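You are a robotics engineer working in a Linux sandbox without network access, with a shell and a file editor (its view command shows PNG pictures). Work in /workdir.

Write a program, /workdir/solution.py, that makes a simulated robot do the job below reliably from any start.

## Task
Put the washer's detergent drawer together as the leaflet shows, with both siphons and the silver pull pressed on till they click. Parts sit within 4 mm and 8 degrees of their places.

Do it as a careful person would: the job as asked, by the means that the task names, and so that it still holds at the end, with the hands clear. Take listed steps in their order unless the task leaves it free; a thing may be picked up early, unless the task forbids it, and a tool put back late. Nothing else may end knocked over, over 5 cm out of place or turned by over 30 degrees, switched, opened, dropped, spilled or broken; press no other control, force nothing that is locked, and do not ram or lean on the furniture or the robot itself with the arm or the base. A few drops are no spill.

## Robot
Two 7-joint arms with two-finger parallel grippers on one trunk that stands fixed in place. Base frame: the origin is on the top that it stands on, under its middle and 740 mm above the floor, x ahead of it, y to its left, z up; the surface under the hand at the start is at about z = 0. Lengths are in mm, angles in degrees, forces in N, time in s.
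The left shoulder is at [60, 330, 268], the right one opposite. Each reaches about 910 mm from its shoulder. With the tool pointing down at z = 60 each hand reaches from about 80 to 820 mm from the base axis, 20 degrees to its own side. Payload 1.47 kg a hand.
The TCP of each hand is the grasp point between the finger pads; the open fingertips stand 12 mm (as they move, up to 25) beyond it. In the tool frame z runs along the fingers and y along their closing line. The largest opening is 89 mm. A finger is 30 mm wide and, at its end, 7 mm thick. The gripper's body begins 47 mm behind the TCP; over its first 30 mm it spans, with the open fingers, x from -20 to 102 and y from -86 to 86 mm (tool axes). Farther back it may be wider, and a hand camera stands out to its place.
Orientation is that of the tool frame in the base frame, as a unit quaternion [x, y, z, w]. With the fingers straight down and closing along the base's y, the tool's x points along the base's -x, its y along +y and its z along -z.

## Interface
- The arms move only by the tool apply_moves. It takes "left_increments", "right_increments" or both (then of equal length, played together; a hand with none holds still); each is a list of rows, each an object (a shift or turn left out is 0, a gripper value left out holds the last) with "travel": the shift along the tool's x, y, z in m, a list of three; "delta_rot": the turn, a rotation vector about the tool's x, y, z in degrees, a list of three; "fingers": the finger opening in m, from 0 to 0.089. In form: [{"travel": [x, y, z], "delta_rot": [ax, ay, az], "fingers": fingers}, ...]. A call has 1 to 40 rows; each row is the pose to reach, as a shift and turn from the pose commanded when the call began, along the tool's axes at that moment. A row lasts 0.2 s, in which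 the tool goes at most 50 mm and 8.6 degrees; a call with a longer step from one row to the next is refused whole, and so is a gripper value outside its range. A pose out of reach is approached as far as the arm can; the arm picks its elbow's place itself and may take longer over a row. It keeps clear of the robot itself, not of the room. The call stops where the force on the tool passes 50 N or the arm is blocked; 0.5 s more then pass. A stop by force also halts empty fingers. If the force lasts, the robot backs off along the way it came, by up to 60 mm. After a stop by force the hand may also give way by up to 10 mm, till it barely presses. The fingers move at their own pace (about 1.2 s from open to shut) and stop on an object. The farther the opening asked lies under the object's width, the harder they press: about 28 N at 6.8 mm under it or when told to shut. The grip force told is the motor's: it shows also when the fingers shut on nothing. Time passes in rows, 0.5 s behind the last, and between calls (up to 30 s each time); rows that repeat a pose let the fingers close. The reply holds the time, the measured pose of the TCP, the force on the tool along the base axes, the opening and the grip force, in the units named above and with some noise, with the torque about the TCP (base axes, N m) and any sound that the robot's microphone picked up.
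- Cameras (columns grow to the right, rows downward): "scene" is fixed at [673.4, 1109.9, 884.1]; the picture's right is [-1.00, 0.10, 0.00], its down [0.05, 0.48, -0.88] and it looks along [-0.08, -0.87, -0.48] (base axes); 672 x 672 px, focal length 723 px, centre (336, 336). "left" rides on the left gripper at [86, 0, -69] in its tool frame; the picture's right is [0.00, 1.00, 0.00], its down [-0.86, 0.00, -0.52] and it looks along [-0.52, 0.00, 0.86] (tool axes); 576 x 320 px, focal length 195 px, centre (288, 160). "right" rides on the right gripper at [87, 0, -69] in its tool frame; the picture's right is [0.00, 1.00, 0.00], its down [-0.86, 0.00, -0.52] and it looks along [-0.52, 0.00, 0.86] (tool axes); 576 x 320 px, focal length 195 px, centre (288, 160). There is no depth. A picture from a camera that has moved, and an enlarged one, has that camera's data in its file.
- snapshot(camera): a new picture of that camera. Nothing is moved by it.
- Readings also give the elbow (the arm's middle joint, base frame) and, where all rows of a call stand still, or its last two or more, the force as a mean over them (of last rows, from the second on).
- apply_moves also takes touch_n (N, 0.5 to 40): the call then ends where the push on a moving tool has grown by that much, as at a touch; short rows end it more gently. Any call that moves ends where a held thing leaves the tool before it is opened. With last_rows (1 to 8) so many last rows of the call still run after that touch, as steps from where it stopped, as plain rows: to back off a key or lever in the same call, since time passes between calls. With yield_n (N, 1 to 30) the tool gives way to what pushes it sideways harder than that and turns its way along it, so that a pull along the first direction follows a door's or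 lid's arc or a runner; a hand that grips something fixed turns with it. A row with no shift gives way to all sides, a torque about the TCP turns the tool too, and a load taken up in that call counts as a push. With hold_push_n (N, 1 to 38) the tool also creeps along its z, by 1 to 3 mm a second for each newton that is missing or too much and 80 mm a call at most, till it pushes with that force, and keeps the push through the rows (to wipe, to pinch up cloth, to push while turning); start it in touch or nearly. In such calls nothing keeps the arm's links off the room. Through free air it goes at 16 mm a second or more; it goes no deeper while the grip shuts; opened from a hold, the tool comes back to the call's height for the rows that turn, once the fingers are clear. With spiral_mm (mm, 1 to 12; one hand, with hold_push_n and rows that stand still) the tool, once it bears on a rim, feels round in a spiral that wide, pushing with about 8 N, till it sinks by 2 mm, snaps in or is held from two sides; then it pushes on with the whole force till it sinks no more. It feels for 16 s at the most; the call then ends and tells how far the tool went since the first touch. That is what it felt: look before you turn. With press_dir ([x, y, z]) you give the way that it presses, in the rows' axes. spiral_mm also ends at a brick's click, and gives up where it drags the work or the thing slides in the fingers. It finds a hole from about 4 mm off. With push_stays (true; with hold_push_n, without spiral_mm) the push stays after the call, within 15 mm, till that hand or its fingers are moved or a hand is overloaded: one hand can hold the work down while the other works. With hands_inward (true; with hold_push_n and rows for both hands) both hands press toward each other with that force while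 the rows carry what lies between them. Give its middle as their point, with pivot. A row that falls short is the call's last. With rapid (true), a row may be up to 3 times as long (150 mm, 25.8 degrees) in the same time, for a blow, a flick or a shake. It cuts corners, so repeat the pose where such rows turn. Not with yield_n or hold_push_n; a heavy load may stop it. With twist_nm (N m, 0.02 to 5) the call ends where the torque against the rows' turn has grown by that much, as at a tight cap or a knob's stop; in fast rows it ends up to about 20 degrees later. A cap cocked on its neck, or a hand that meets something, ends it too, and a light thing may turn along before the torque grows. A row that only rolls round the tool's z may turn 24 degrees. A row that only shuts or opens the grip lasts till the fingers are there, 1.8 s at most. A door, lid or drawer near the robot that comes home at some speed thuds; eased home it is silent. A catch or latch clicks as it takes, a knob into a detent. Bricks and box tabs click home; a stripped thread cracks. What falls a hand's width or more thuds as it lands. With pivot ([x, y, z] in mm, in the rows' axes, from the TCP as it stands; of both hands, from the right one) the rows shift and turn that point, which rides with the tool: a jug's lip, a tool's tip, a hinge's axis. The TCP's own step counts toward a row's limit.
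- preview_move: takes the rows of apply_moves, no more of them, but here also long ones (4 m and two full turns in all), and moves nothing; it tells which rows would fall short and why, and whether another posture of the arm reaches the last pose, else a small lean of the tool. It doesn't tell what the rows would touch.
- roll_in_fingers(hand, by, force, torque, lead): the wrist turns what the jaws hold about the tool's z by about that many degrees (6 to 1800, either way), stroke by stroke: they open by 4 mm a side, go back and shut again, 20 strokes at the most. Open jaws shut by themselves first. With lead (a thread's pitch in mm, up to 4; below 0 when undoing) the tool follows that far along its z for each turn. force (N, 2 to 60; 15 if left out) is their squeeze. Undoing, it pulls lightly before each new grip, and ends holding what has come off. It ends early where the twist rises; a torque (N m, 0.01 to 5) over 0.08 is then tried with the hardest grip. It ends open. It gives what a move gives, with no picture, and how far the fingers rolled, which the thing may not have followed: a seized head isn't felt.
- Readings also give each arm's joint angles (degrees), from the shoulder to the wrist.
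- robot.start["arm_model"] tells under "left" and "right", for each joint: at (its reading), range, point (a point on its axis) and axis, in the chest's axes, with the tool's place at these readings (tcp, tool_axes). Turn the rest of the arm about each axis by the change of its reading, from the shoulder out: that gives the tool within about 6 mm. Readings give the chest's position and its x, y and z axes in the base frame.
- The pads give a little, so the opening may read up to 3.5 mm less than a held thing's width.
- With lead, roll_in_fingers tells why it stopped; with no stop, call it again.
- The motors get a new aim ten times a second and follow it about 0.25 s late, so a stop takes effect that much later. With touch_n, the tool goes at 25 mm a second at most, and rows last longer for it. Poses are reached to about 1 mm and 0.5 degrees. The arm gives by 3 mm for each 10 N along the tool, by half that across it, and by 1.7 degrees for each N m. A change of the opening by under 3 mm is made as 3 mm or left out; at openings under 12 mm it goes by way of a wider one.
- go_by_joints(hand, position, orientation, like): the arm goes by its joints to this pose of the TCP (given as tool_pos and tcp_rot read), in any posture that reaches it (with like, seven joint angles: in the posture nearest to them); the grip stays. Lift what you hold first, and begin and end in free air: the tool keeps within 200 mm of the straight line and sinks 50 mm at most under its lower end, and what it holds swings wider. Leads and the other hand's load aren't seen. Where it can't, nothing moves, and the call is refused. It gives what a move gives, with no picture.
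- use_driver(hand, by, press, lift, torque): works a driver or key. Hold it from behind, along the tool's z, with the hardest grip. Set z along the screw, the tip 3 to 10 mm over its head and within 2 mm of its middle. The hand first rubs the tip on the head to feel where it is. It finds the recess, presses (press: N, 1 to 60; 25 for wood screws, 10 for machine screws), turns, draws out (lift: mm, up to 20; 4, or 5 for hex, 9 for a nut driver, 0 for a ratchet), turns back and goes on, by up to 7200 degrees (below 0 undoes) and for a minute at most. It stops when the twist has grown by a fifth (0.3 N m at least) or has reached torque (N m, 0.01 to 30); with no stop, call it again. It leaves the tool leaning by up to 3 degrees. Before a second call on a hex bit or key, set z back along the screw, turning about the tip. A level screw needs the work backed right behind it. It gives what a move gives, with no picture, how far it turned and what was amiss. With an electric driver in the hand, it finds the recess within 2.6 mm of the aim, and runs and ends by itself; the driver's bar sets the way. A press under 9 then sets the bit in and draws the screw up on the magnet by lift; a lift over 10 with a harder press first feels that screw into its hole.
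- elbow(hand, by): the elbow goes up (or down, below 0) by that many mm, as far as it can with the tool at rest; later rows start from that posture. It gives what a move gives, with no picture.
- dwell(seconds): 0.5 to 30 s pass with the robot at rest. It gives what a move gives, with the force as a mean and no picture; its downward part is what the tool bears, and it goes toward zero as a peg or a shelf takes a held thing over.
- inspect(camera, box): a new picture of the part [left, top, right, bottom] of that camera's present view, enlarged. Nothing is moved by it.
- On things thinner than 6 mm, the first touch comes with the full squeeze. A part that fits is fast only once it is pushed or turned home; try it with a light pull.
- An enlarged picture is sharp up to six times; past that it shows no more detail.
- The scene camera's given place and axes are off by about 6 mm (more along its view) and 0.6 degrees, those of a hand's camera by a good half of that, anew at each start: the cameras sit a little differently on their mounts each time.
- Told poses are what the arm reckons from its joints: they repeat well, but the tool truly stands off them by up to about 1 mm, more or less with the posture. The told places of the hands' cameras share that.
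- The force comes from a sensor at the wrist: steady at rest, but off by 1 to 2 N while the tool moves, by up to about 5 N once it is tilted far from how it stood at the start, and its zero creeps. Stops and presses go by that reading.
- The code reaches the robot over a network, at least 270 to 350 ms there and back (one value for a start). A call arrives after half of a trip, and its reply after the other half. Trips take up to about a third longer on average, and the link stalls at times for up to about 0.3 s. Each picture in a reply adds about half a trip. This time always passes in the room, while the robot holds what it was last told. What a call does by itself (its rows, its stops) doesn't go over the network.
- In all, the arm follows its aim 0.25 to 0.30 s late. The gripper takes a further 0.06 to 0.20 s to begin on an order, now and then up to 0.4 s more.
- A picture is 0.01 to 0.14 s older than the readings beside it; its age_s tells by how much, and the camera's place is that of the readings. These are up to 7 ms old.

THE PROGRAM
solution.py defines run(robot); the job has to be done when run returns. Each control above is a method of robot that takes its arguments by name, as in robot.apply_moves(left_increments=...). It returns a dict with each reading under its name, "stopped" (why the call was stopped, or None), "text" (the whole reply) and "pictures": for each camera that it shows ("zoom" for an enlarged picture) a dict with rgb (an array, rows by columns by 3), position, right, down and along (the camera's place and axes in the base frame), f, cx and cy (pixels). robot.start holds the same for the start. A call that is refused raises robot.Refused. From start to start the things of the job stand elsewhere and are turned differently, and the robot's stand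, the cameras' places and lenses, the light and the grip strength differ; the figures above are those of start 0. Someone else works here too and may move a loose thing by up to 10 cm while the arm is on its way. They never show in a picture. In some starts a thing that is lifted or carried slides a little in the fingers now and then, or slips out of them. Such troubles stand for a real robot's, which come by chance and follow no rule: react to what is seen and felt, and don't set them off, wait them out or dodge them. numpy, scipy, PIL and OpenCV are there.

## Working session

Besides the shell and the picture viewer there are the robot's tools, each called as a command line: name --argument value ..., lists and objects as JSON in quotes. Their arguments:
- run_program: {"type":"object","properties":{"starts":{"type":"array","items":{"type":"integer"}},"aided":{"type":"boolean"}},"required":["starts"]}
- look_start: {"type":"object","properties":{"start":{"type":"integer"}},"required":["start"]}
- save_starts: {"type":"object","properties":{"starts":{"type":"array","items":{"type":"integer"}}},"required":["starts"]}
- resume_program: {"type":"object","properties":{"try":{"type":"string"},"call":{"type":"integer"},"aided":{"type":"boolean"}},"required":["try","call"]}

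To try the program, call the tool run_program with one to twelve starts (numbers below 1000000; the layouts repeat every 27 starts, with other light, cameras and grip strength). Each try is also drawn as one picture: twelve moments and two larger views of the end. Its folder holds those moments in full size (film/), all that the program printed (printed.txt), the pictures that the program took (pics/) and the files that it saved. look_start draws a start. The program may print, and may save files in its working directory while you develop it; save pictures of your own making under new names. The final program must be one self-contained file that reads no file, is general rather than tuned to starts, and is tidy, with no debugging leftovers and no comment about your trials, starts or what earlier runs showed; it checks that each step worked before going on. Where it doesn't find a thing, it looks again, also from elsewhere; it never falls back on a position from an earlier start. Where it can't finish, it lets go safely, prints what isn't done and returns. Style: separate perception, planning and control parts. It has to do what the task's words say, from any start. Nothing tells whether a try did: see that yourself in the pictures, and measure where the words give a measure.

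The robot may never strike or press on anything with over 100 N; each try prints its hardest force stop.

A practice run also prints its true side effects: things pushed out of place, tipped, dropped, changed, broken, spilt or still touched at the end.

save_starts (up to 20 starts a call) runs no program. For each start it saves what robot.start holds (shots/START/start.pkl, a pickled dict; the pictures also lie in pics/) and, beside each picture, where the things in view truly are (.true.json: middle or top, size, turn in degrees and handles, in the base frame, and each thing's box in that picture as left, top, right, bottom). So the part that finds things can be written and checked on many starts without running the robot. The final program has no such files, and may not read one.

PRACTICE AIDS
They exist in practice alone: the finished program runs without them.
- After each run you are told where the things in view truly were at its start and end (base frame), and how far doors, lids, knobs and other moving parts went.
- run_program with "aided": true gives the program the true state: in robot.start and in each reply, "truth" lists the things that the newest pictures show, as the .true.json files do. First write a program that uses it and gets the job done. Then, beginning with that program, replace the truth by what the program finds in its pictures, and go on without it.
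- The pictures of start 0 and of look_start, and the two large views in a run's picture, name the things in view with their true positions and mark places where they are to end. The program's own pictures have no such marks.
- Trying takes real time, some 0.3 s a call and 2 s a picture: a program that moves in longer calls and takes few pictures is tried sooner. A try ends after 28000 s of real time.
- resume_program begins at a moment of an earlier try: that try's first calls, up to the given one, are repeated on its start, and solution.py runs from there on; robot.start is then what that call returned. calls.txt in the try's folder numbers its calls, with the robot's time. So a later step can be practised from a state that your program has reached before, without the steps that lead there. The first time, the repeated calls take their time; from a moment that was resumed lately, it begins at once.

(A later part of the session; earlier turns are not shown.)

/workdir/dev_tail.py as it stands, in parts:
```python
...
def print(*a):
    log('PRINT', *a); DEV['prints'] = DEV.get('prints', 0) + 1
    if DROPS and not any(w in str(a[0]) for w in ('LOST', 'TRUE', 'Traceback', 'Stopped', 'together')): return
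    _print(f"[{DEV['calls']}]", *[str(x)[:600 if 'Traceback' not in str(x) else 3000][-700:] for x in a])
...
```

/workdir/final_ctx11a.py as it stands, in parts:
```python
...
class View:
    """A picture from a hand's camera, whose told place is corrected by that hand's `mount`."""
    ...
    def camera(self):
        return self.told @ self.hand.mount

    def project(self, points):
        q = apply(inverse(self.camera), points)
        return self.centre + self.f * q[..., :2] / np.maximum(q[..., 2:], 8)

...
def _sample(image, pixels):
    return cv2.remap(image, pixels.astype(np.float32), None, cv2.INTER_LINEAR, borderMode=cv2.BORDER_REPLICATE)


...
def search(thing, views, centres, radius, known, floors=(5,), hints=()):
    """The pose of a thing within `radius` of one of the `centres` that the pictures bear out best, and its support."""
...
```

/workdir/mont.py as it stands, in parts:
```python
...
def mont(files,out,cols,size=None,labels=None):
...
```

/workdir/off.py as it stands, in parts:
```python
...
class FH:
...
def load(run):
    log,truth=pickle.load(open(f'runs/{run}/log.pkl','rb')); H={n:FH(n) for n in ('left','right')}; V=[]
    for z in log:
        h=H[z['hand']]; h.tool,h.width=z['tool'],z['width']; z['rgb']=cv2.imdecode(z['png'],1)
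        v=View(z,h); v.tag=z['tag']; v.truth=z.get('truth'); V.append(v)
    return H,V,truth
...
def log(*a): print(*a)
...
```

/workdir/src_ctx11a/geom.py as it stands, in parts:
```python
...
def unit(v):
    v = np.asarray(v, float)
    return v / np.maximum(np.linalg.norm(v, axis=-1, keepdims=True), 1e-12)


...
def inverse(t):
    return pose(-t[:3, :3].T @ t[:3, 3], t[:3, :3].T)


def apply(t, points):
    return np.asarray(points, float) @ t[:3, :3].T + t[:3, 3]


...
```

View /workdir/pics/m.png

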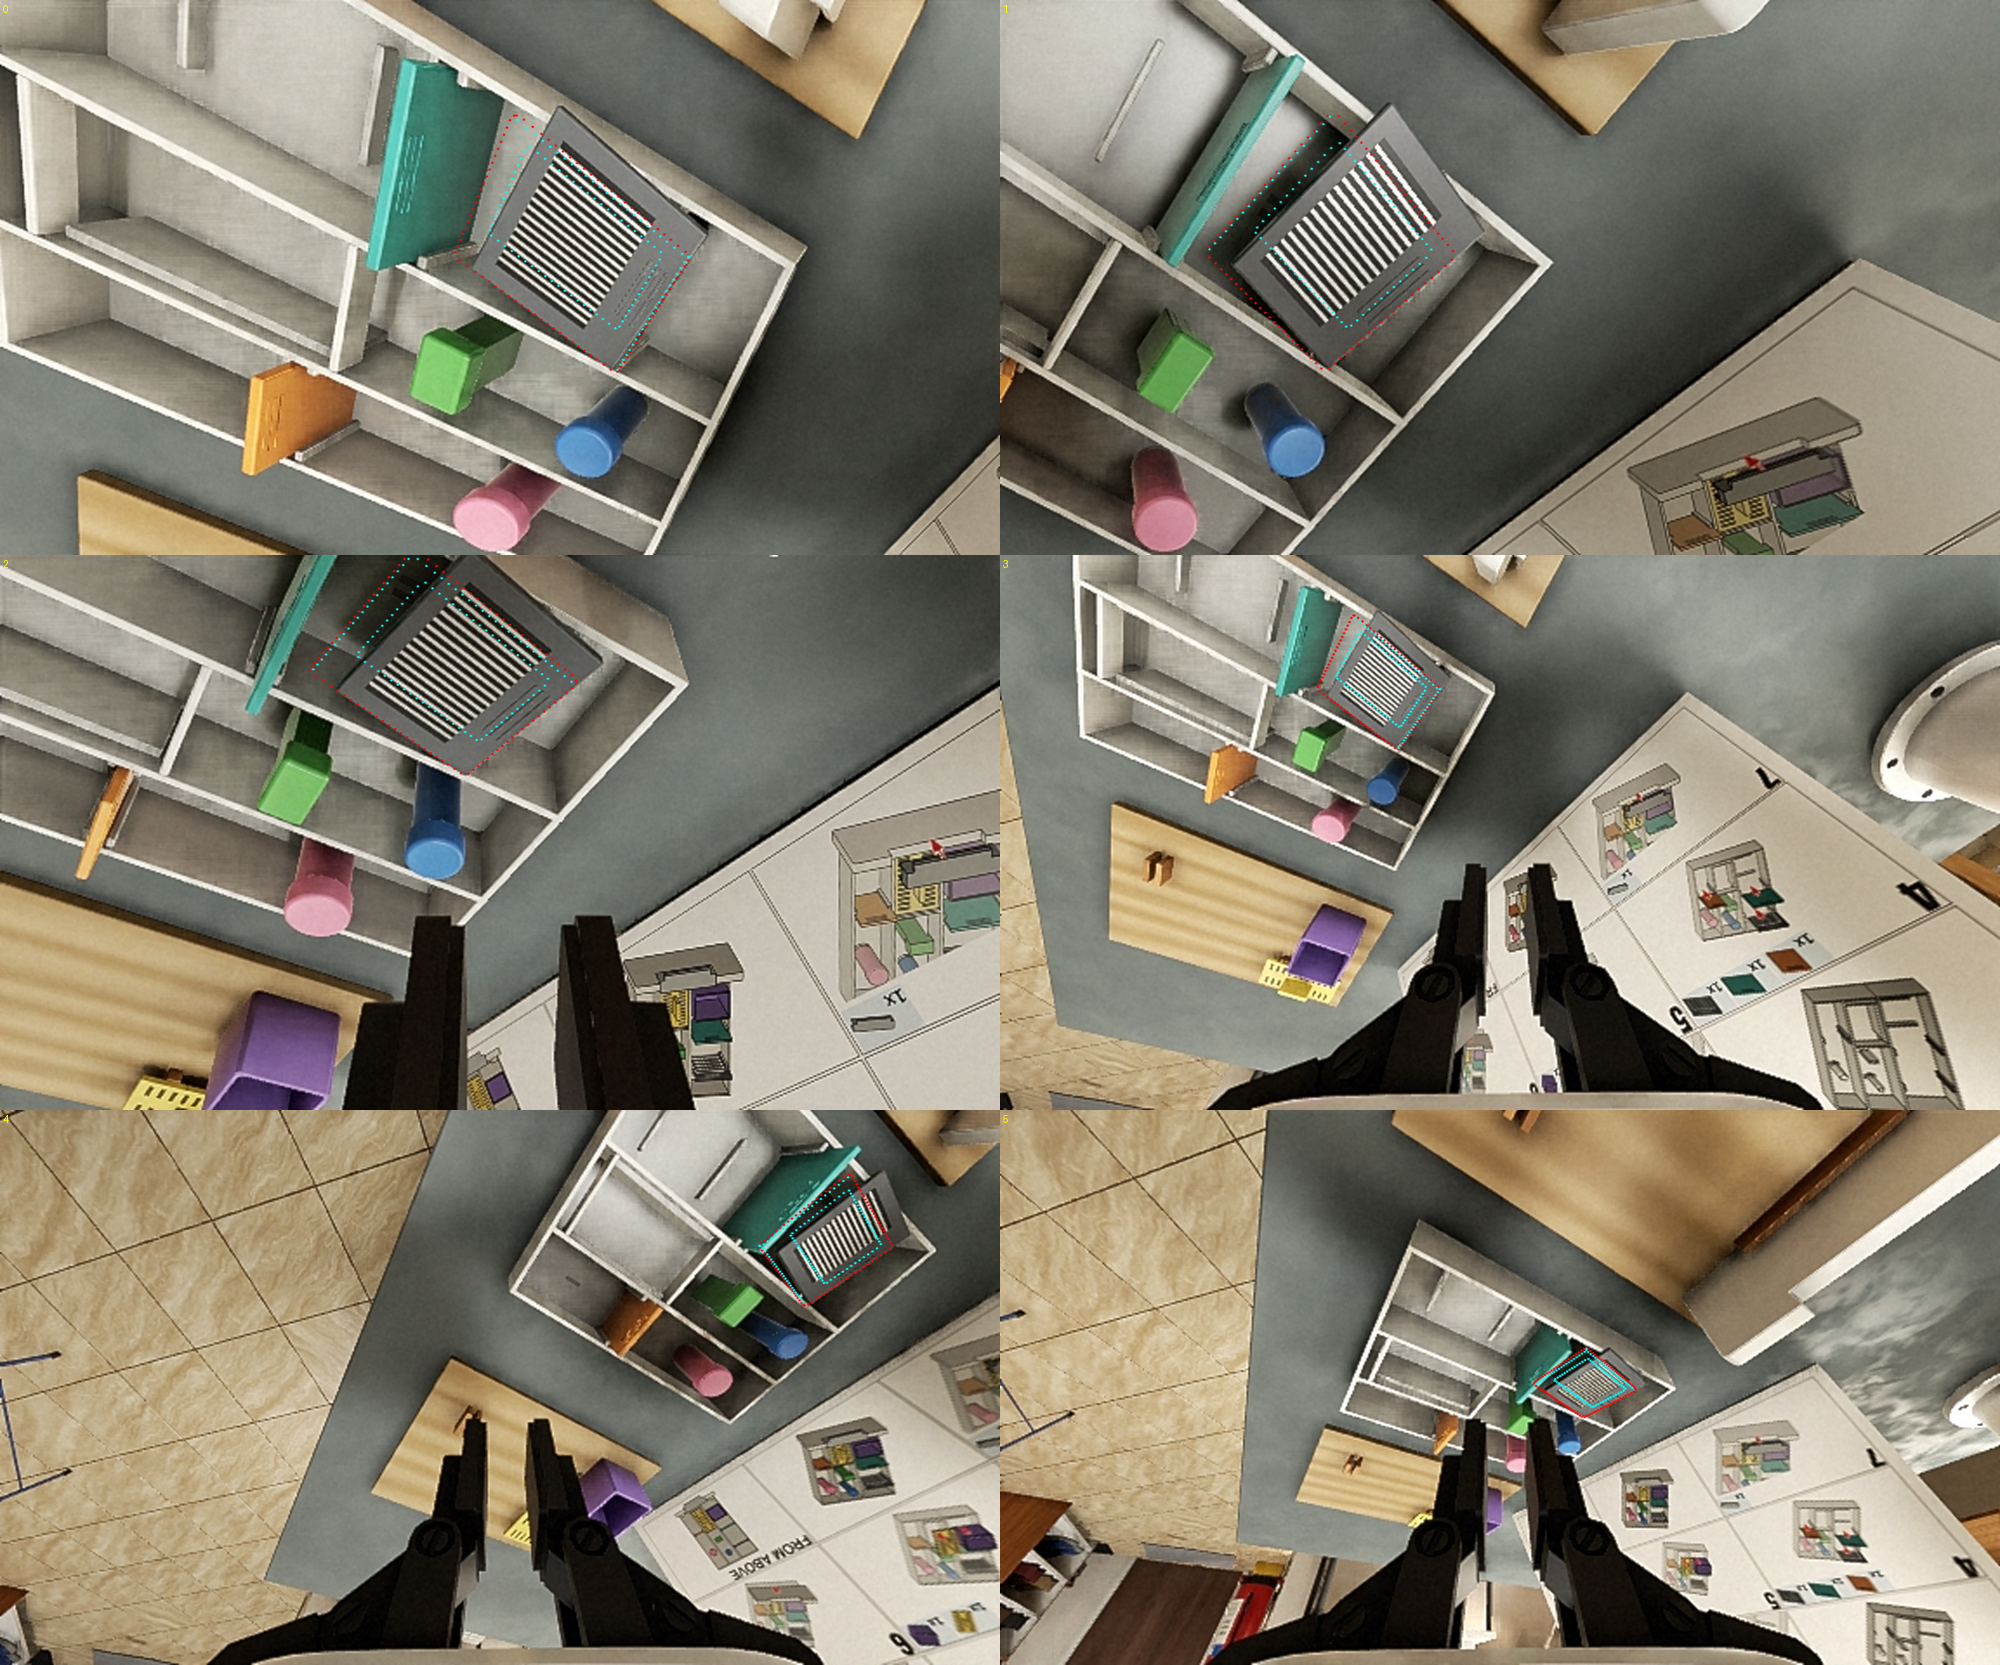

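```bash
cd /workdir && cat src/geom.py | sed -n 60,210p; cat > t69.py <<'EOF'
exec(open('off.py').read())
ims=[];prof=[]
for run in ('029_start14','028_start1004','028_start1007'):
    txt=open(f'runs/{run}/log.txt').read(); import re
    Lg,T=pickle.load(open(f'runs/{run}/log.pkl','rb'))
    i=int(re.search(r'v(\d+) \d+s\] find dark sieve 38',txt)[1]); at=Lg[i+1]['poses']['dark sieve']
    for k in (i-2,i-1,i):
        z=Lg[k]; h=FH(z['hand']); h.tool,h.width,h.mount,h.white=z['tool'],z['width'],z['mount'],z['white']; z['rgb']=cv2.imdecode(z['png'],1); v=View(z,h)
        eye=apply(inverse(at),v.camera[:3,3]); 
        x,zz=np.meshgrid(np.arange(-36,36,0.125),np.arange(58,-5,-0.125)); P=np.stack([x,0*x+0.6*np.sign(eye[1]),zz],-1)
        im=_sample(v.rgb,v.project(apply(at,P.reshape(-1,3))).reshape(*x.shape,2)); 
        for g in range(-30,31,10): cv2.line(im,(int((g+36)*8),0),(int((g+36)*8),15),(255,0,0))
        for g in range(0,55,10): cv2.line(im,(0,int((58-g)*8)),(15,int((58-g)*8)),(255,0,0))
        ims.append(Image.fromarray(im)); print(unit(eye-(0,0,25)))
        pr=im[int((58-32)*8):int((58-22)*8)].mean(axis=(0,2)); pr=cv2.GaussianBlur(pr[None],(0,0),2)[0]
        pk=[round(j/8-36,1) for j in range(1,len(pr)-1) if pr[j]>pr[j-1] and pr[j]>=pr[j+1] and pr[j]>pr[max(0,j-12):j+12].min()+25]; print(pk)
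mont(ims,'pics/m.png',3,576)
EOF
OMP_NUM_THREADS=1 python t69.py
```

```text
    return pose(t[:3, 3] + twist[:3], turn(twist[3:]) @ t[:3, :3])


def twist_between(a, b):
    return np.r_[b[:3, 3] - a[:3, 3], rotvec(b[:3, :3] @ a[:3, :3].T)]


def gap(a, b):
    """Distance and angle between two poses."""
    twist = twist_between(a, b)
    return np.linalg.norm(twist[:3]), np.linalg.norm(twist[3:])


def yaw_of(t):
    return np.degrees(np.arctan2(t[1, 0], t[0, 0]))


def angle(a, b):
    return np.degrees(np.arccos(np.clip(np.dot(a, b), -1, 1)))


class Box:
    """A block given by its extents, optionally placed by a pose; `bevel` rounds its edges (along x, y and z)."""

    def __init__(self, xs, ys, zs, bevel=0.3, at=None):
        limits = np.sort(np.array([xs, ys, zs], float), axis=1)
        self.half = (limits[:, 1] - limits[:, 0]) / 2
        self.frame = (np.eye(4) if at is None else at) @ pose(limits.mean(axis=1))
        self.bevel = np.broadcast_to(bevel, 3)

    def planes(self):
        normals = np.vstack([self.frame[:3, :3].T, -self.frame[:3, :3].T])
        return normals, normals @ self.frame[:3, 3] + np.tile(self.half, 2)

    def distance(self, points):
        over = np.abs(apply(inverse(self.frame), points)) - self.half
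        return np.linalg.norm(np.maximum(over, 0), axis=-1) + np.minimum(over.max(axis=-1), 0)

    def skin(self, step):
        axes = [np.linspace(-h, h, int(np.ceil(2 * h / step)) + 1) for h in self.half]
        grid = np.stack(np.meshgrid(*axes), -1).reshape(-1, 3)
        return apply(self.frame, grid[(np.abs(grid) >= self.half - 1e-6).any(axis=1)])

    def edges(self, step):
        """Rows of: centre of the rounding, tangent, both faces' normals, radius, limb side (0 for a true edge)."""
        rows, axes = [], self.frame[:3, :3].T
        for k, (a, b) in itertools.product(range(3), itertools.product((-1, 1), repeat=2)):
            i, j, r = (k + 1) % 3, (k + 2) % 3, self.bevel[k]
            length = max(self.half[k] - max(self.bevel[i], self.bevel[j]), 0)
            count = max(int(2 * length / step + 0.6), 2 if length > 0.8 else 0)
            for s in ((np.arange(count) + 0.5) / max(count, 1) * 2 - 1) * length:
                centre = s * axes[k] + a * (self.half[i] - r) * axes[i] + b * (self.half[j] - r) * axes[j]
                rows.append(np.r_[self.frame[:3, 3] + centre, axes[k], a * axes[i], b * axes[j], r, 0])
        return rows


class Rod:
    """An upright cylinder."""

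    def __init__(self, x, y, radius, zs, bevel=0.3):
        self.centre = np.array([x, y, np.mean(zs)])
        self.radius, self.half, self.bevel = radius, abs(zs[1] - zs[0]) / 2, bevel

    @staticmethod
    def _ring(count):
        angles = np.arange(count) * 2 * np.pi / count
        return np.c_[np.cos(angles), np.sin(angles), 0 * angles]

    def planes(self):
        normals = np.vstack([self._ring(12), Z, -Z])
        return normals, normals @ self.centre + np.r_[np.full(12, 0.965 * self.radius), self.half, self.half]

    def distance(self, points):
        d = points - self.centre
        over = np.stack([np.hypot(d[..., 0], d[..., 1]) - self.radius, np.abs(d[..., 2]) - self.half], -1)
        return np.linalg.norm(np.maximum(over, 0), axis=-1) + np.minimum(over.max(axis=-1), 0)

    def skin(self, step):
        ring = self._ring(max(8, int(2 * np.pi * self.radius / step))) * self.radius
        heights = np.linspace(-self.half, self.half, int(np.ceil(2 * self.half / step)) + 1)
        return self.centre + np.vstack([ring + h * Z for h in heights] + [self.half * Z, -self.half * Z])

    def edges(self, step):
        rows, r = [], self.bevel
        for out, end in itertools.product(self._ring(2 * int(np.pi * self.radius / step + 3.77)), (-1, 1)):
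            centre = self.centre + (self.radius - r) * out + end * (self.half - r) * Z
            rows.append(np.r_[centre, cross(Z, out), out, end * Z, r, 0])
        count = int(2 * self.half / step + 0.77)
        for s, side in itertools.product(((np.arange(count) + 0.5) / count * 2 - 1) * (self.half - r), (-1, 1)):
            rows.append(np.r_[self.centre + s * Z, Z, X, Y, self.radius, side])
        return rows


class Shape:
    """A union of convex solids; of a pale one, the faces that look up are brighter than what shows beside them."""

    def __init__(self, solids, step=3.0, pale=False):
        self.solids, self.step, self.pale = solids, step, pale
        planes = [s.planes() for s in solids]
        self.normals = np.vstack([n for n, _ in planes]).astype(np.float32)
        self.offsets = np.concatenate([d for _, d in planes]).astype(np.float32)
        self.first_plane = np.cumsum([0] + [len(d) for _, d in planes[:-1]])
        self.skin = np.vstack([s.skin(6.0) for s in solids])
        self.low, self.high = self.skin.min(axis=0), self.skin.max(axis=0)
        self.middle = (self.low + self.high) / 2
        self.radius = np.linalg.norm(self.skin - self.middle, axis=1).max()
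        self._edges = None

    def distance(self, points):
        return np.min([s.distance(points) for s in self.solids], axis=0)

    @property
    def edges(self):
        """Samples of the convex edges and round limbs that lie on the union's surface."""
        if self._edges is None:
            rows = np.array([row for s in self.solids for row in s.edges(self.step)])
            centre, n1, n2, r, limb = rows[:, :3], rows[:, 6:9], rows[:, 9:12], rows[:, 12:13], rows[:, 13] != 0
            corner = centre + r * (n1 + n2)
            beside = [corner + 0.1 * (a * n1 + b * n2) for a, b in ((1, 1), (1, -1), (-1, 1))]
            free = np.all([self.distance(p) > 0 for p in beside], axis=0)
            self._edges = rows[np.where(limb, self.distance(centre + (r + 0.1) * X) > 0, free)]
        return self._edges

    def pierced(self, eye, points, beyond=False):
        """Whether the lines of sight from eye to the points (or on past them) pass through the shape."""
        room = self.offsets - self.normals @ eye.astype(np.float32)
        rate = (points - eye).astype(np.float32) @ self.normals.T
        with np.errstate(divide="ignore", invalid="ignore"):
            at = room / rate
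        enter = np.maximum.reduceat(np.where(rate < 0, at, 0), self.first_plane, axis=1)
        leave = np.minimum.reduceat(np.where(rate >= 0, at, np.inf), self.first_plane, axis=1)
        return (np.maximum(enter, 0) < np.minimum(leave, np.inf if beyond else 1)).any(axis=1)

    def visible_edges(self, eye):
        """Points, tangents and outward directions of the edges seen from eye, and which of them are outline."""
        e = self.edges
        centre, tangent, n1, n2, r, side = e[:, :3], e[:, 3:6], e[:, 6:9], e[:, 9:12], e[:, 12:13], e[:, 13]
        sight = unit(eye - centre)
        across = unit(cross(tangent, sight))
        f1, f2, limb = (n1 * sight).sum(1), (n2 * sight).sum(1), side != 0
        across *= np.where(limb, side, np.sign((across * (n1 + n2)).sum(1)))[:, None]
        contour = limb | (f1 * f2 < 0)
        points = centre + r * np.where(contour[:, None], across, unit(n1 + n2))
        probe = np.where(limb[:, None], centre + (r + 0.2) * across, centre + (r + 0.1) * (n1 + n2))
        crease = (np.minimum(f1, f2) > 0) & (r[:, 0] < 2)
        index = np.flatnonzero((contour | crease) & (np.abs((tangent * sight).sum(1)) < 0.97))
        index = index[~self.pierced(eye, probe[index])]
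        outline = contour[index] & ~self.pierced(eye, probe[index] + 0.6 * across[index], beyond=True)
        return points[index], tangent[index], across[index], outline, index
[-0.4   0.36  0.84]
[-23.1, -18.9, -15.8, -12.8, -9.6, -6.5, -3.5, -0.4, 2.8, 5.8, 8.9, 12.0, 15.1, 18.1, 21.2, 24.4, 34.5]
[ 0.04 -0.51  0.86]
[-21.6, -18.5, -15.5, -12.4, -9.4, -6.2, -3.2, -0.1, 2.9, 6.0, 9.0, 12.1, 15.1, 18.1, 21.2, 32.1]
[-0.66 -0.3   0.68]
[-17.9, -15.1, -11.8, -8.9, -5.5, -2.6, 1.0, 4.0, 7.0, 10.0, 13.1, 16.4, 25.6, 35.2]
[-0.11  0.51  0.85]
[-31.9, -24.6, -20.8, -17.8, -14.8, -11.6, -8.6, -5.6, -2.5, 0.5, 3.6, 6.6, 9.6, 12.6, 15.8, 18.8, 21.9, 25.6, 32.4]
[-0.18 -0.49  0.85]
[-32.0, -24.5, -20.8, -17.8, -14.6, -11.6, -8.6, -5.5, -2.5, 0.6, 3.6, 6.8, 9.8, 12.9, 16.0, 19.0, 22.1, 32.5]
[-0.7   0.04  0.71]
[]
[-0.47 -0.18  0.86]
[]
[ 0.48 -0.16  0.86]
[]
[ 0.02 -0.71  0.71]
[-21.4, -18.2, -15.2, -12.2, -9.1, -6.1, -3.0, 0.0, 3.1, 6.1, 9.2, 12.2, 15.4, 18.4, 21.4, 32.4]
```

View /workdir/pics/m.png

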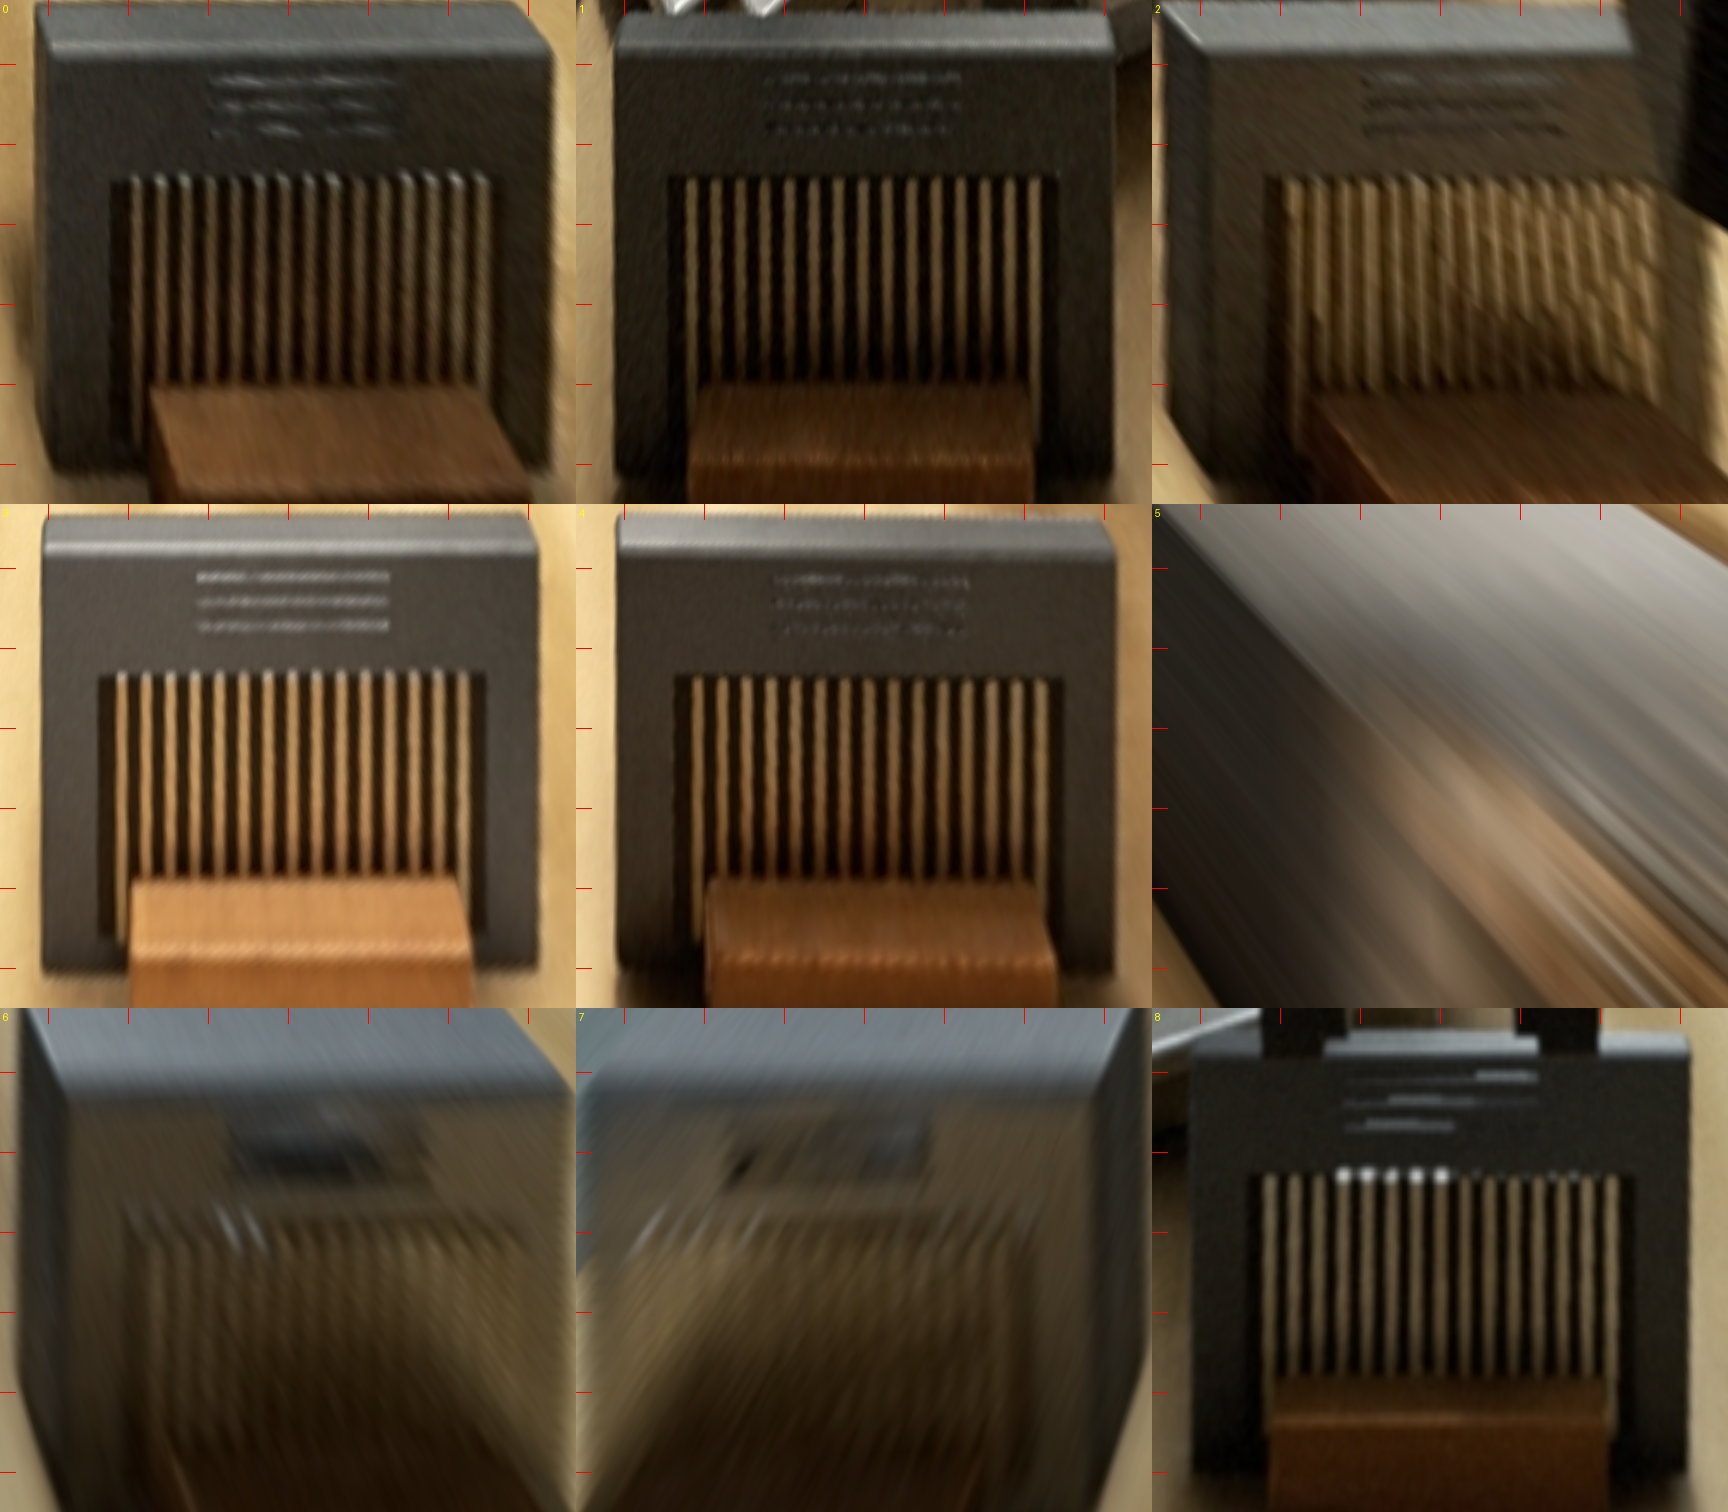

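```bash
cd /workdir && wc -l src/*.py && cat src/grasp.py
```

```text
   208 src/geom.py
   405 src/grasp.py
   206 src/hand.py
   320 src/job.py
    89 src/kin.py
   227 src/look.py
   259 src/parts.py
   178 src/room.py
   126 src/scene.py
   489 src/vision.py
  2507 total


HANDOVER = 7.0  # what passing a part to the other hand costs, against steep tools, tight berths and strained postures


@dataclass
class Grip:
    """A way to hold a part: the tool's pose in the part's frame, and the faces between the pads."""
    hold: np.ndarray
    pinch: Pinch
    cost: float = 0.0
    skims: bool = False  # the part is so flat that the fingertips have to feel for what it lies on
    plays: tuple = (8, 5, 3)  # how far each finger may stand off the part before it closes
    skew: np.ndarray = field(default_factory=pose)  # how the closing fingers turn the part, in its own frame
    mishaps: int = 0

    @property
    def width(self):
        return self.pinch.width

    @property
    def kind(self):
        return self.hold[:3, :3].round(2).tobytes(), self.pinch

    def opening(self, play):
        return round(np.clip(self.width + 2 * play, NARROW, FULL_OPENING))


@dataclass
class Goal:
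    """A pose for a part, and the heights over it from which the part may be let go."""
    pose: np.ndarray
    cost: float = 0.0
    drops: tuple = (0,)


@dataclass
class Berth:
    """Where the tool stands to take a part, to let it go or to push it."""
    tool: np.ndarray
    opening: float
    cost: float
    goal: Goal = None
    drop: float = 0.0
    posture: np.ndarray = None


@dataclass
class Transfer:
    """How an arm takes a part, and where it leaves it unless it passes it to the other hand."""
    reach: Reach
    grip: Grip
    taking: Berth
    leaving: Berth
    cost: float


@dataclass
class Meeting:
    """Where one hand holds a part out, and where the other waits to take it in a new grip."""
    giving: Berth
    waiting: Berth
    grip: Grip
    cost: float


def cheapest(options):
    return min(filter(None, options), key=lambda option: option.cost, default=None)


def lean(grip, at):
    """How far the tool leans when it holds a part that is in this pose."""
    return angle(at[:3, :3] @ grip.hold[:3, 2], -Z)


def finger_axes(part, pinch):
    """The tool's axes, in the part's frame, for each way to come at a pinch from above; and how awkward that way is."""
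    up, any_side = part.pose[2, :3], part.twins > 2 and not pinch.axis[2]
    spins = np.degrees(np.arctan2(-up[0], up[1])) + np.arange(0, 180, 15) if any_side else [0]
    for spin, flip in itertools.product(spins, SIDES):
        closing = flip * turn(Z, spin) @ pinch.axis
        slope = abs(up @ closing)
        for roll in np.arange(-180, 180, 7.5) if slope < (0.3 if part.twins > 2 else 0.75) else ():
            ahead = turn(closing, roll) @ (-Y if pinch.axis[2] else -Z)
            if (tilt := angle(ahead, -up)) < 63:
                yield np.c_[cross(closing, ahead), closing, ahead], (tilt / 35) ** 2 + 6 * slope


def grips(part):
    """The ways to take hold of a part as it lies; those like ways that were tried before cost more."""
    up, found = part.pose[2, :3], []
    for pinch in part.pinches:
        tip, height = fingertip(pinch.width), up @ pinch.spot - (part.shape.skin @ up).min()
        for axes, cost in finger_axes(part, pinch):
            tool = part.pose @ pose(pinch.spot - tip * axes[:, 2], axes)
            cost += pinch.cost + 3 * sum(np.max(gap(tool, earlier)) < 25 for earlier in part.tried)
            for depth, aside in itertools.product(pinch.depths, (0, -6, 6, -11, 11)):
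                overlap = 0.6 * (max(pinch.depths) - depth) + (aside / 8) ** 2
                found.append(Grip(pose(pinch.spot + axes @ (aside, 0, depth - tip), axes), pinch, cost + overlap))
            if height < 8 and abs(up @ axes[:, 1]) < 0.15:
                corner = np.clip(-100 * up @ axes[:, 0], -15, 15), 0, tip
                hold = pose(pinch.spot + (4 - height) * up - axes @ corner, axes)
                found.append(Grip(hold, pinch, cost + 2, skims=True))
    return found


def fishing_grips(part):
    """Grips for a part that is hemmed in: with hardly any play, or askew so that the closing fingers turn it square."""
    found = []
    for grip, by in itertools.product(grips(part), (0, -8, 8, -16, 16, -24, 24)):
        if not by or lean(grip, part.pose) < 10:
            skew = pose(grip.pinch.spot, turn(part.pose[2, :3], by)) @ pose(-np.array(grip.pinch.spot))
            found.append(replace(grip, cost=grip.cost + abs(by) / 8, plays=(8, 5, 3, 1.5), skew=skew))
    return found


def fits(part, grip, opening):
    """Whether the fingers go round the part at this opening, and shut on the faces that they are meant for."""
    def nearest(hold, points):
        points = apply(hold, points)
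        near = np.linalg.norm(points - part.shape.middle, axis=1) < part.shape.radius + 9
        return part.shape.distance(points[near]).min(initial=9)

    return (nearest(grip.hold, hand_skin(round(grip.width + 3), True)) > 0.8
            and nearest(grip.skew @ grip.hold, hand_skin(opening)) >= min(grip.plays) / 2)


def roomiest(terrain, at, grip, suits=lambda opening: True):
    """The berth at a part's pose with the opening that leaves the fingers most room, or None if there is no room."""
    options, tool = [], at @ grip.hold
    if not (spare := terrain.leeway(apply(tool, hand_skin(round(grip.width), True)))):
        return None
    for play in grip.plays:
        opening = grip.opening(play)
        room = min(play, spare, terrain.leeway(apply(tool, hand_skin(opening))))
        if room and suits(opening):
            options.append(Berth(tool, opening, 6 / room))
            if room == play:
                break
    return cheapest(options)


def reachable(reach, berth):
    """The berth with the arm's posture, if the arm gets there straight down from above."""
    posture, cost = reach.posture(berth.tool)
    if posture is None or reach.posture(shifted(berth.tool, 80 * Z), posture)[1] > 2.5:
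        return None
    return replace(berth, posture=posture, cost=berth.cost + cost)


def takings(reach, part, options, rating=lambda grip: grip.cost, per_kind=3, per_pinch=np.inf):
    """Those of the grips in which an arm can take a part as it lies, with their berths, in the order of a rating."""
    found = collections.Counter()
    for grip in sorted((grip for grip in options if rating(grip) < np.inf), key=rating):
        if found[grip.kind] < per_kind and found[grip.pinch] < per_pinch:
            berth = roomiest(reach.terrain, part.pose @ grip.skew, grip, functools.partial(fits, part, grip))
            if berth := berth and reachable(reach, berth):
                found.update((grip.kind, grip.pinch))
                yield grip, berth


def plan_leaving(reach, grip, goals):
    """The best berth from which a part that is held in this grip comes to one of the goals."""
    lowest = apply(goals[0].pose @ grip.hold, hand_skin(round(grip.width)))[:, 2].min() if goals else 0
    berths = []
    for goal in goals[:300]:
        options = []
        for drop in (d for d in goal.drops if d + lowest > 1):
            if berth := roomiest(reach.terrain, shifted(goal.pose, drop * Z), grip):
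                options.append(replace(berth, goal=goal, drop=drop, cost=berth.cost + goal.cost + drop / 6))
                if berth.cost <= 2:
                    break
        berths += [cheapest(options)] if options else []
        if len(berths) > 40:
            break
    within_reach = filter(None, (reachable(reach, berth) for berth in sorted(berths, key=lambda b: b.cost)))
    return cheapest(itertools.islice(within_reach, 8))


def loaded_skin(part, grip):
    return np.vstack([hand_skin(round(grip.width)), apply(inverse(grip.hold), part.shape.skin)])


def seats(part):
    """The goals at which a part is fitted."""
    drops = tuple(range(0, max(int(part.lead_in) - 9, 1), 4))
    return [Goal(part.base.pose @ pose(part.seat, turn(Z, spin)), 0, drops)
            for spin in np.linspace(0, 360, part.twins, endpoint=False)]


def plan_seating(reach, part, grip):
    """The best berth at a part's seat, if the arm can carry it there in this grip."""
    berth, home = plan_leaving(reach, grip, seats(part)), reach.hand.home
    origin = reach.arm.forward(home)[0], home
    return berth if berth and reach.route(berth.tool, berth.posture, loaded_skin(part, grip), origin) else None


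def awkwardness(part, grip):
    """What it costs to fit a part in this grip, with a leaning tool or a camera that sees it at a grazing angle."""
    tilt, steepness = lean(grip, np.eye(4)), 30 if part.twins > 2 or part.pose[2, 2] < 0.5 else 15
    grazing = _ramp(unit(apply(grip.hold, CAMERA[:3, 3]))[2], 0.65, 0.3)
    return grip.cost + (tilt / steepness) ** 2 + 2 * grazing if tilt < 70 else np.inf


def plan_fitting(reach, part):
    """The best way for one arm to take a part straight to its seat."""
    found, rating = [], functools.partial(awkwardness, part)
    for count, (grip, taking) in enumerate(takings(reach, part, grips(part), rating)):
        if count > (30 if found else 90) or (found and rating(grip) + 2 > cheapest(found).cost):
            break
        if leaving := plan_leaving(reach, grip, seats(part)):
            found.append(Transfer(reach, grip, taking, leaving, rating(grip) + taking.cost + leaving.cost))
    for transfer in sorted(found, key=lambda t: t.cost)[:4]:
        taking, leaving = transfer.taking, transfer.leaving
        if (reach.route(taking.tool, taking.posture, hand_skin(taking.opening))
                and reach.route(leaving.tool, leaving.posture, loaded_skin(part, transfer.grip),
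                                (taking.tool, taking.posture))):
            return transfer
    return None


def apart(first, second):
    """Whether two hands keep clear of each other in these grips on one part, shut or a little open."""
    between = inverse(first.hold) @ second.hold
    return between[2, 2] < 0.4 and all(
        hand_shape(first.opening(a)).distance(apply(between, hand_skin(second.opening(b), tips_only))).min() > 4
        for a, b, tips_only in ((0, 0, True), (0, 6, False), (6, 0, False)))


def second_grips(part, held, rests, rating):
    """Grips for a second hand on a part that is held, with the tool upright in one of the part's ways of lying."""
    options = [grip for rest in rests for grip in grips(replace(part, pose=pose(rot=rest), tried=[]))
               if not grip.skims and lean(grip, pose(rot=rest)) < 25]
    found = collections.Counter()
    for grip in sorted(options, key=rating)[:900]:
        if found[grip.kind] < 1 and apart(held, grip) and fits(part, grip, grip.opening(6)):
            found[grip.kind] += 1
            yield replace(grip, cost=rating(grip))


def seat_grips(reach, part, held):
    """The grips in which an arm can take a part over from the other hand and fit it."""
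    rating = functools.partial(awkwardness, replace(part, pose=np.eye(4)))
    for grip in itertools.islice(second_grips(part, held, part.rests[:1], rating), 12):
        if leaving := plan_seating(reach, part, grip):
            yield replace(grip, cost=grip.cost + leaving.cost)


def stand_off(part):
    """How far a hand stands back from its grip on a part that the other holds."""
    return max(110, part.shape.radius + 45)


def meeting_poses(giver, part, held, grip):
    """Free poses in the air for a part that two hands hold, with each tool pointing inward and down."""
    first, second, options = held.hold[:3, 2], grip.hold[:3, 2], []
    skins = np.vstack([apply(g.hold @ pose(-back * Z), hand_skin(g.opening(6))[::5]) for g in (held, grip)
                       for back in np.linspace(0, stand_off(part), 3)] + [part.shape.skin[::5]]) - part.shape.middle
    inward = -np.sign(giver.arm.shoulder[1]) * Y
    across = Rotation.align_vectors(inward, first - second)[0].as_matrix()
    for roll, slant, yaw in itertools.product(range(0, 360, 20), (0, -25, 25), (0, -25, 25)):
        rot = turn(Z, yaw) @ turn(X, slant) @ turn(Y, roll) @ across
        tools, lowest = np.stack([first, second]) @ rot.T, (skins @ rot[2]).min()
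        if tools[:, 2].max() >= 0.1:
            continue
        for x, y, extra in itertools.product((450, 380, 520), (0, -130, 130), (0, 70, 160)):
            middle = np.array([x, y, TRAVEL_HEIGHT + 15 + extra - lowest])
            strain = (abs(slant) + abs(yaw)) / 50 + np.linalg.norm(middle - (450, 0, 100)) / 100 + tools[:, 2].sum()
            options.append((strain, middle, rot))
    for _, middle, rot in sorted(options, key=lambda option: option[0]):
        if giver.terrain.headroom(middle + skins @ rot.T, 26) > 24:
            yield pose(middle - rot @ part.shape.middle, rot)


def plan_meeting(giver, taker, part, held, grip, origin):
    """The best place for the arms to meet, with ways to it that are free."""
    back, found = pose(-stand_off(part) * Z), []
    for at in itertools.islice(meeting_poses(giver, part, held, grip), 500):
        tools = at @ held.hold, at @ grip.hold
        (offer, strain), (take, stretch) = giver.posture(tools[0]), taker.posture(tools[1])
        if np.isfinite(strain + stretch) and giver.posture(tools[0] @ back, offer)[1] < 2.5:
            waiting, beside = tools[1] @ back, Reach(taker.hand, taker.terrain, offer)
            wait, shift = beside.posture(waiting, take)
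            if (shift < 2.5 and giver.route(tools[0], offer, loaded_skin(part, held), origin)
                    and beside.route(waiting, wait, hand_skin(grip.opening(6)))):
                found.append(Meeting(Berth(tools[0], held.opening(6), strain, posture=offer),
                                     Berth(waiting, grip.opening(6), stretch, posture=wait),
                                     grip, HANDOVER + grip.cost + (strain + stretch) / 2))
        if len(found) == 5:
            break
    return cheapest(found)


def plan_handover(giver, taker, part, held, origin=None, back=True):
    """A meeting after which the other hand can fit the part or, if it may go `back`, return it in a better grip."""
    options = sorted(itertools.islice(seat_grips(taker, part, held), 4), key=lambda grip: grip.cost)
    if back:
        others = itertools.islice(second_grips(part, held, part.rests, lambda grip: grip.cost), 20)
        returns = (replace(grip, cost=grip.cost + HANDOVER) for grip in others if any(seat_grips(giver, part, grip)))
        options = itertools.chain(options, itertools.islice(returns, 4))
    return next(filter(None, (plan_meeting(giver, taker, part, held, grip, origin) for grip in options)), None)


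def plan_passing(giver, taker, part, back):
    """A good way for one arm to take a part and pass it to the other."""
    options, found = takings(giver, part, grips(part), per_kind=2, per_pinch=12), []
    for grip, taking in sorted(options, key=lambda option: option[0].cost + option[1].cost)[:3 if back else None]:
        if found and (back or grip.cost + taking.cost + HANDOVER + 6 > cheapest(found).cost or len(found) > 12):
            break
        if giver.route(taking.tool, taking.posture, hand_skin(taking.opening)):
            if meeting := plan_handover(giver, taker, part, grip, (taking.tool, taking.posture), back):
                found.append(Transfer(giver, grip, taking, None, grip.cost + taking.cost + meeting.cost))
    return cheapest(found)


def plan_fishing(reach, part):
    """The best way for an arm to get hold of a part at all, whatever it can do with it then."""
    options = itertools.islice(takings(reach, part, fishing_grips(part), per_kind=1), 20)
    return cheapest(Transfer(reach, grip, taking, None, grip.cost + taking.cost) for grip, taking in options)


def plan_transfer(reaches, part):
    """The best way to begin with a part; the second arm, or both of them, count where the first is awkward."""
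    first, second = reaches
    best = plan_fitting(first, part)
    if not best or best.cost > 6:
        other = plan_fitting(second, part)
        best = cheapest([best, other and replace(other, cost=other.cost + 2)])
    for back in (False, True):
        if not best or best.cost > (2 + 2 * back) * HANDOVER:
            best = cheapest([best, plan_passing(first, second, part, back), plan_passing(second, first, part, back)])
    return best or plan_fishing(first, part) or plan_fishing(second, part)


def free_spots(terrain, part, rest, boards):
    """Goals at which a part lies on a board in a given way, those with most room around them first."""
    goals, shape = [], part.shape
    ring = 50 * unit([v for v in itertools.product((-1, 0, 1), (-1, 0, 1), (0,))])
    for yaw in range(0, 360, 30):
        rot = turn(Z, yaw) @ rest
        body = (shape.skin[::3] - shape.middle) @ rot.T
        lift = -((shape.skin - shape.middle) @ rot[2]).min()
        for board, x, y in itertools.product(boards, range(-75, 76, 25), range(-100, 101, 25)):
            middle = np.r_[apply(board.pose, (x, y, 0))[:2], BOARD_TOP + lift]
            if terrain.height(middle + 1.2 * body).min() > BOARD_TOP - 1 > terrain.height(middle + body, 12).max() - 2:
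                crowding = np.abs(terrain.height(middle + ring, 26) - BOARD_TOP).mean() / 10
                cost = crowding + np.hypot(x, y) / 100 + np.linalg.norm(middle - part.pose[:3, 3]) / 150
                goals.append(Goal(pose(middle - rot @ shape.middle, rot), cost, (0, 3, 6, 10)))
    return sorted(goals, key=lambda goal: goal.cost)


def plan_setting_down(reach, part, grip, boards):
    """A berth from which a held part comes to lie on a board: so that the tool leans least, or else as it hangs."""
    def tilt(rest):
        return lean(grip, pose(rot=rest))

    spins = [turn(Z, spin) for spin in np.linspace(0, 360, part.twins, endpoint=False)]
    rests = sorted((min((rest @ spin for spin in spins), key=tilt) for rest in part.rests), key=tilt)
    for rest in (*(rest for rest in rests if tilt(rest) < 70), tool_down(0) @ grip.hold[:3, :3].T):
        if berth := plan_leaving(reach, grip, free_spots(reach.terrain, part, rest, boards)):
            return berth
    return None


def plan_poke(reach, tip, headings, path=(np.zeros(3),)):
    """The best berth for shut fingers that point down at a spot and go on by each of the path's shifts."""
    berths = []
    for heading in headings:
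        tool = pose(tip + fingertip(0) * Z, tool_down(heading))
        room = min(reach.terrain.leeway(apply(shifted(tool, by), hand_skin(0))) for by in path)
        berths.append(room and reachable(reach, Berth(tool, 0, 6 / room)))
    return cheapest(berths)


def free_ways(terrain, part):
    """Level paths along which a part can be drawn, those that lead to most room first."""
    points, options = apply(part.pose, part.shape.skin), []
    ring = 0.6 * turn(Z, np.arange(0, 360, 20)[:, None]) @ X * part.shape.radius + part.middle

    def snags(by):
        return (terrain.height(points + by) > points[:, 2] + 3).sum()

    for heading, length in itertools.product(yaw_of(part.base.pose) + np.arange(0, 360, 15), (8, 16, 25, 35)):
        path = np.linspace(0, length, length // 3 + 1)[:, None] * turn(Z, heading)[:, 0]
        out = part.middle - TABLE_MIDDLE
        safe = np.linalg.norm((out + path[-1])[:2] / (200, 500)) < 1.2 or path[-1] @ out < 0
        if safe and max(map(snags, path)) <= snags(path[0]) + 2:
            crowding = sum(np.minimum(terrain.height(ring + path[-1], margin), 40).mean() for margin in (8, 18, 26))
            options.append((crowding - length / 10, path))
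    return [path for _, path in sorted(options, key=lambda option: option[0])]


def plan_dragging(reach, part):
    """A berth on top of a part that is hemmed in, and a level way from there to where the fingers get round it."""
    points, found = apply(part.pose, part.shape.skin), []
    ridge = points[points[:, 2] > points[:, 2].max() - 4]
    along = np.linalg.svd(ridge - ridge.mean(axis=0), full_matrices=False)[2][0]
    spots = [ridge.mean(axis=0) + k * part.shape.radius * along for k in (0, -0.4, 0.4)]
    headings = yaw_of(part.base.pose) + np.arange(0, 360, 45)
    for path in free_ways(reach.terrain, part):
        if len(found) < 6 and all(np.linalg.norm(path[-1] - way) > 7 for _, _, way in found):
            if berth := next(filter(None, (plan_poke(reach, spot, headings, path) for spot in spots)), None):
                taking = plan_fishing(reach, replace(part, pose=shifted(part.pose, path[-1])))
                found.append((taking.cost if taking else 100, berth, path[-1]))
    return min(found, key=lambda option: option[0], default=(0, None, None))[1:]
```

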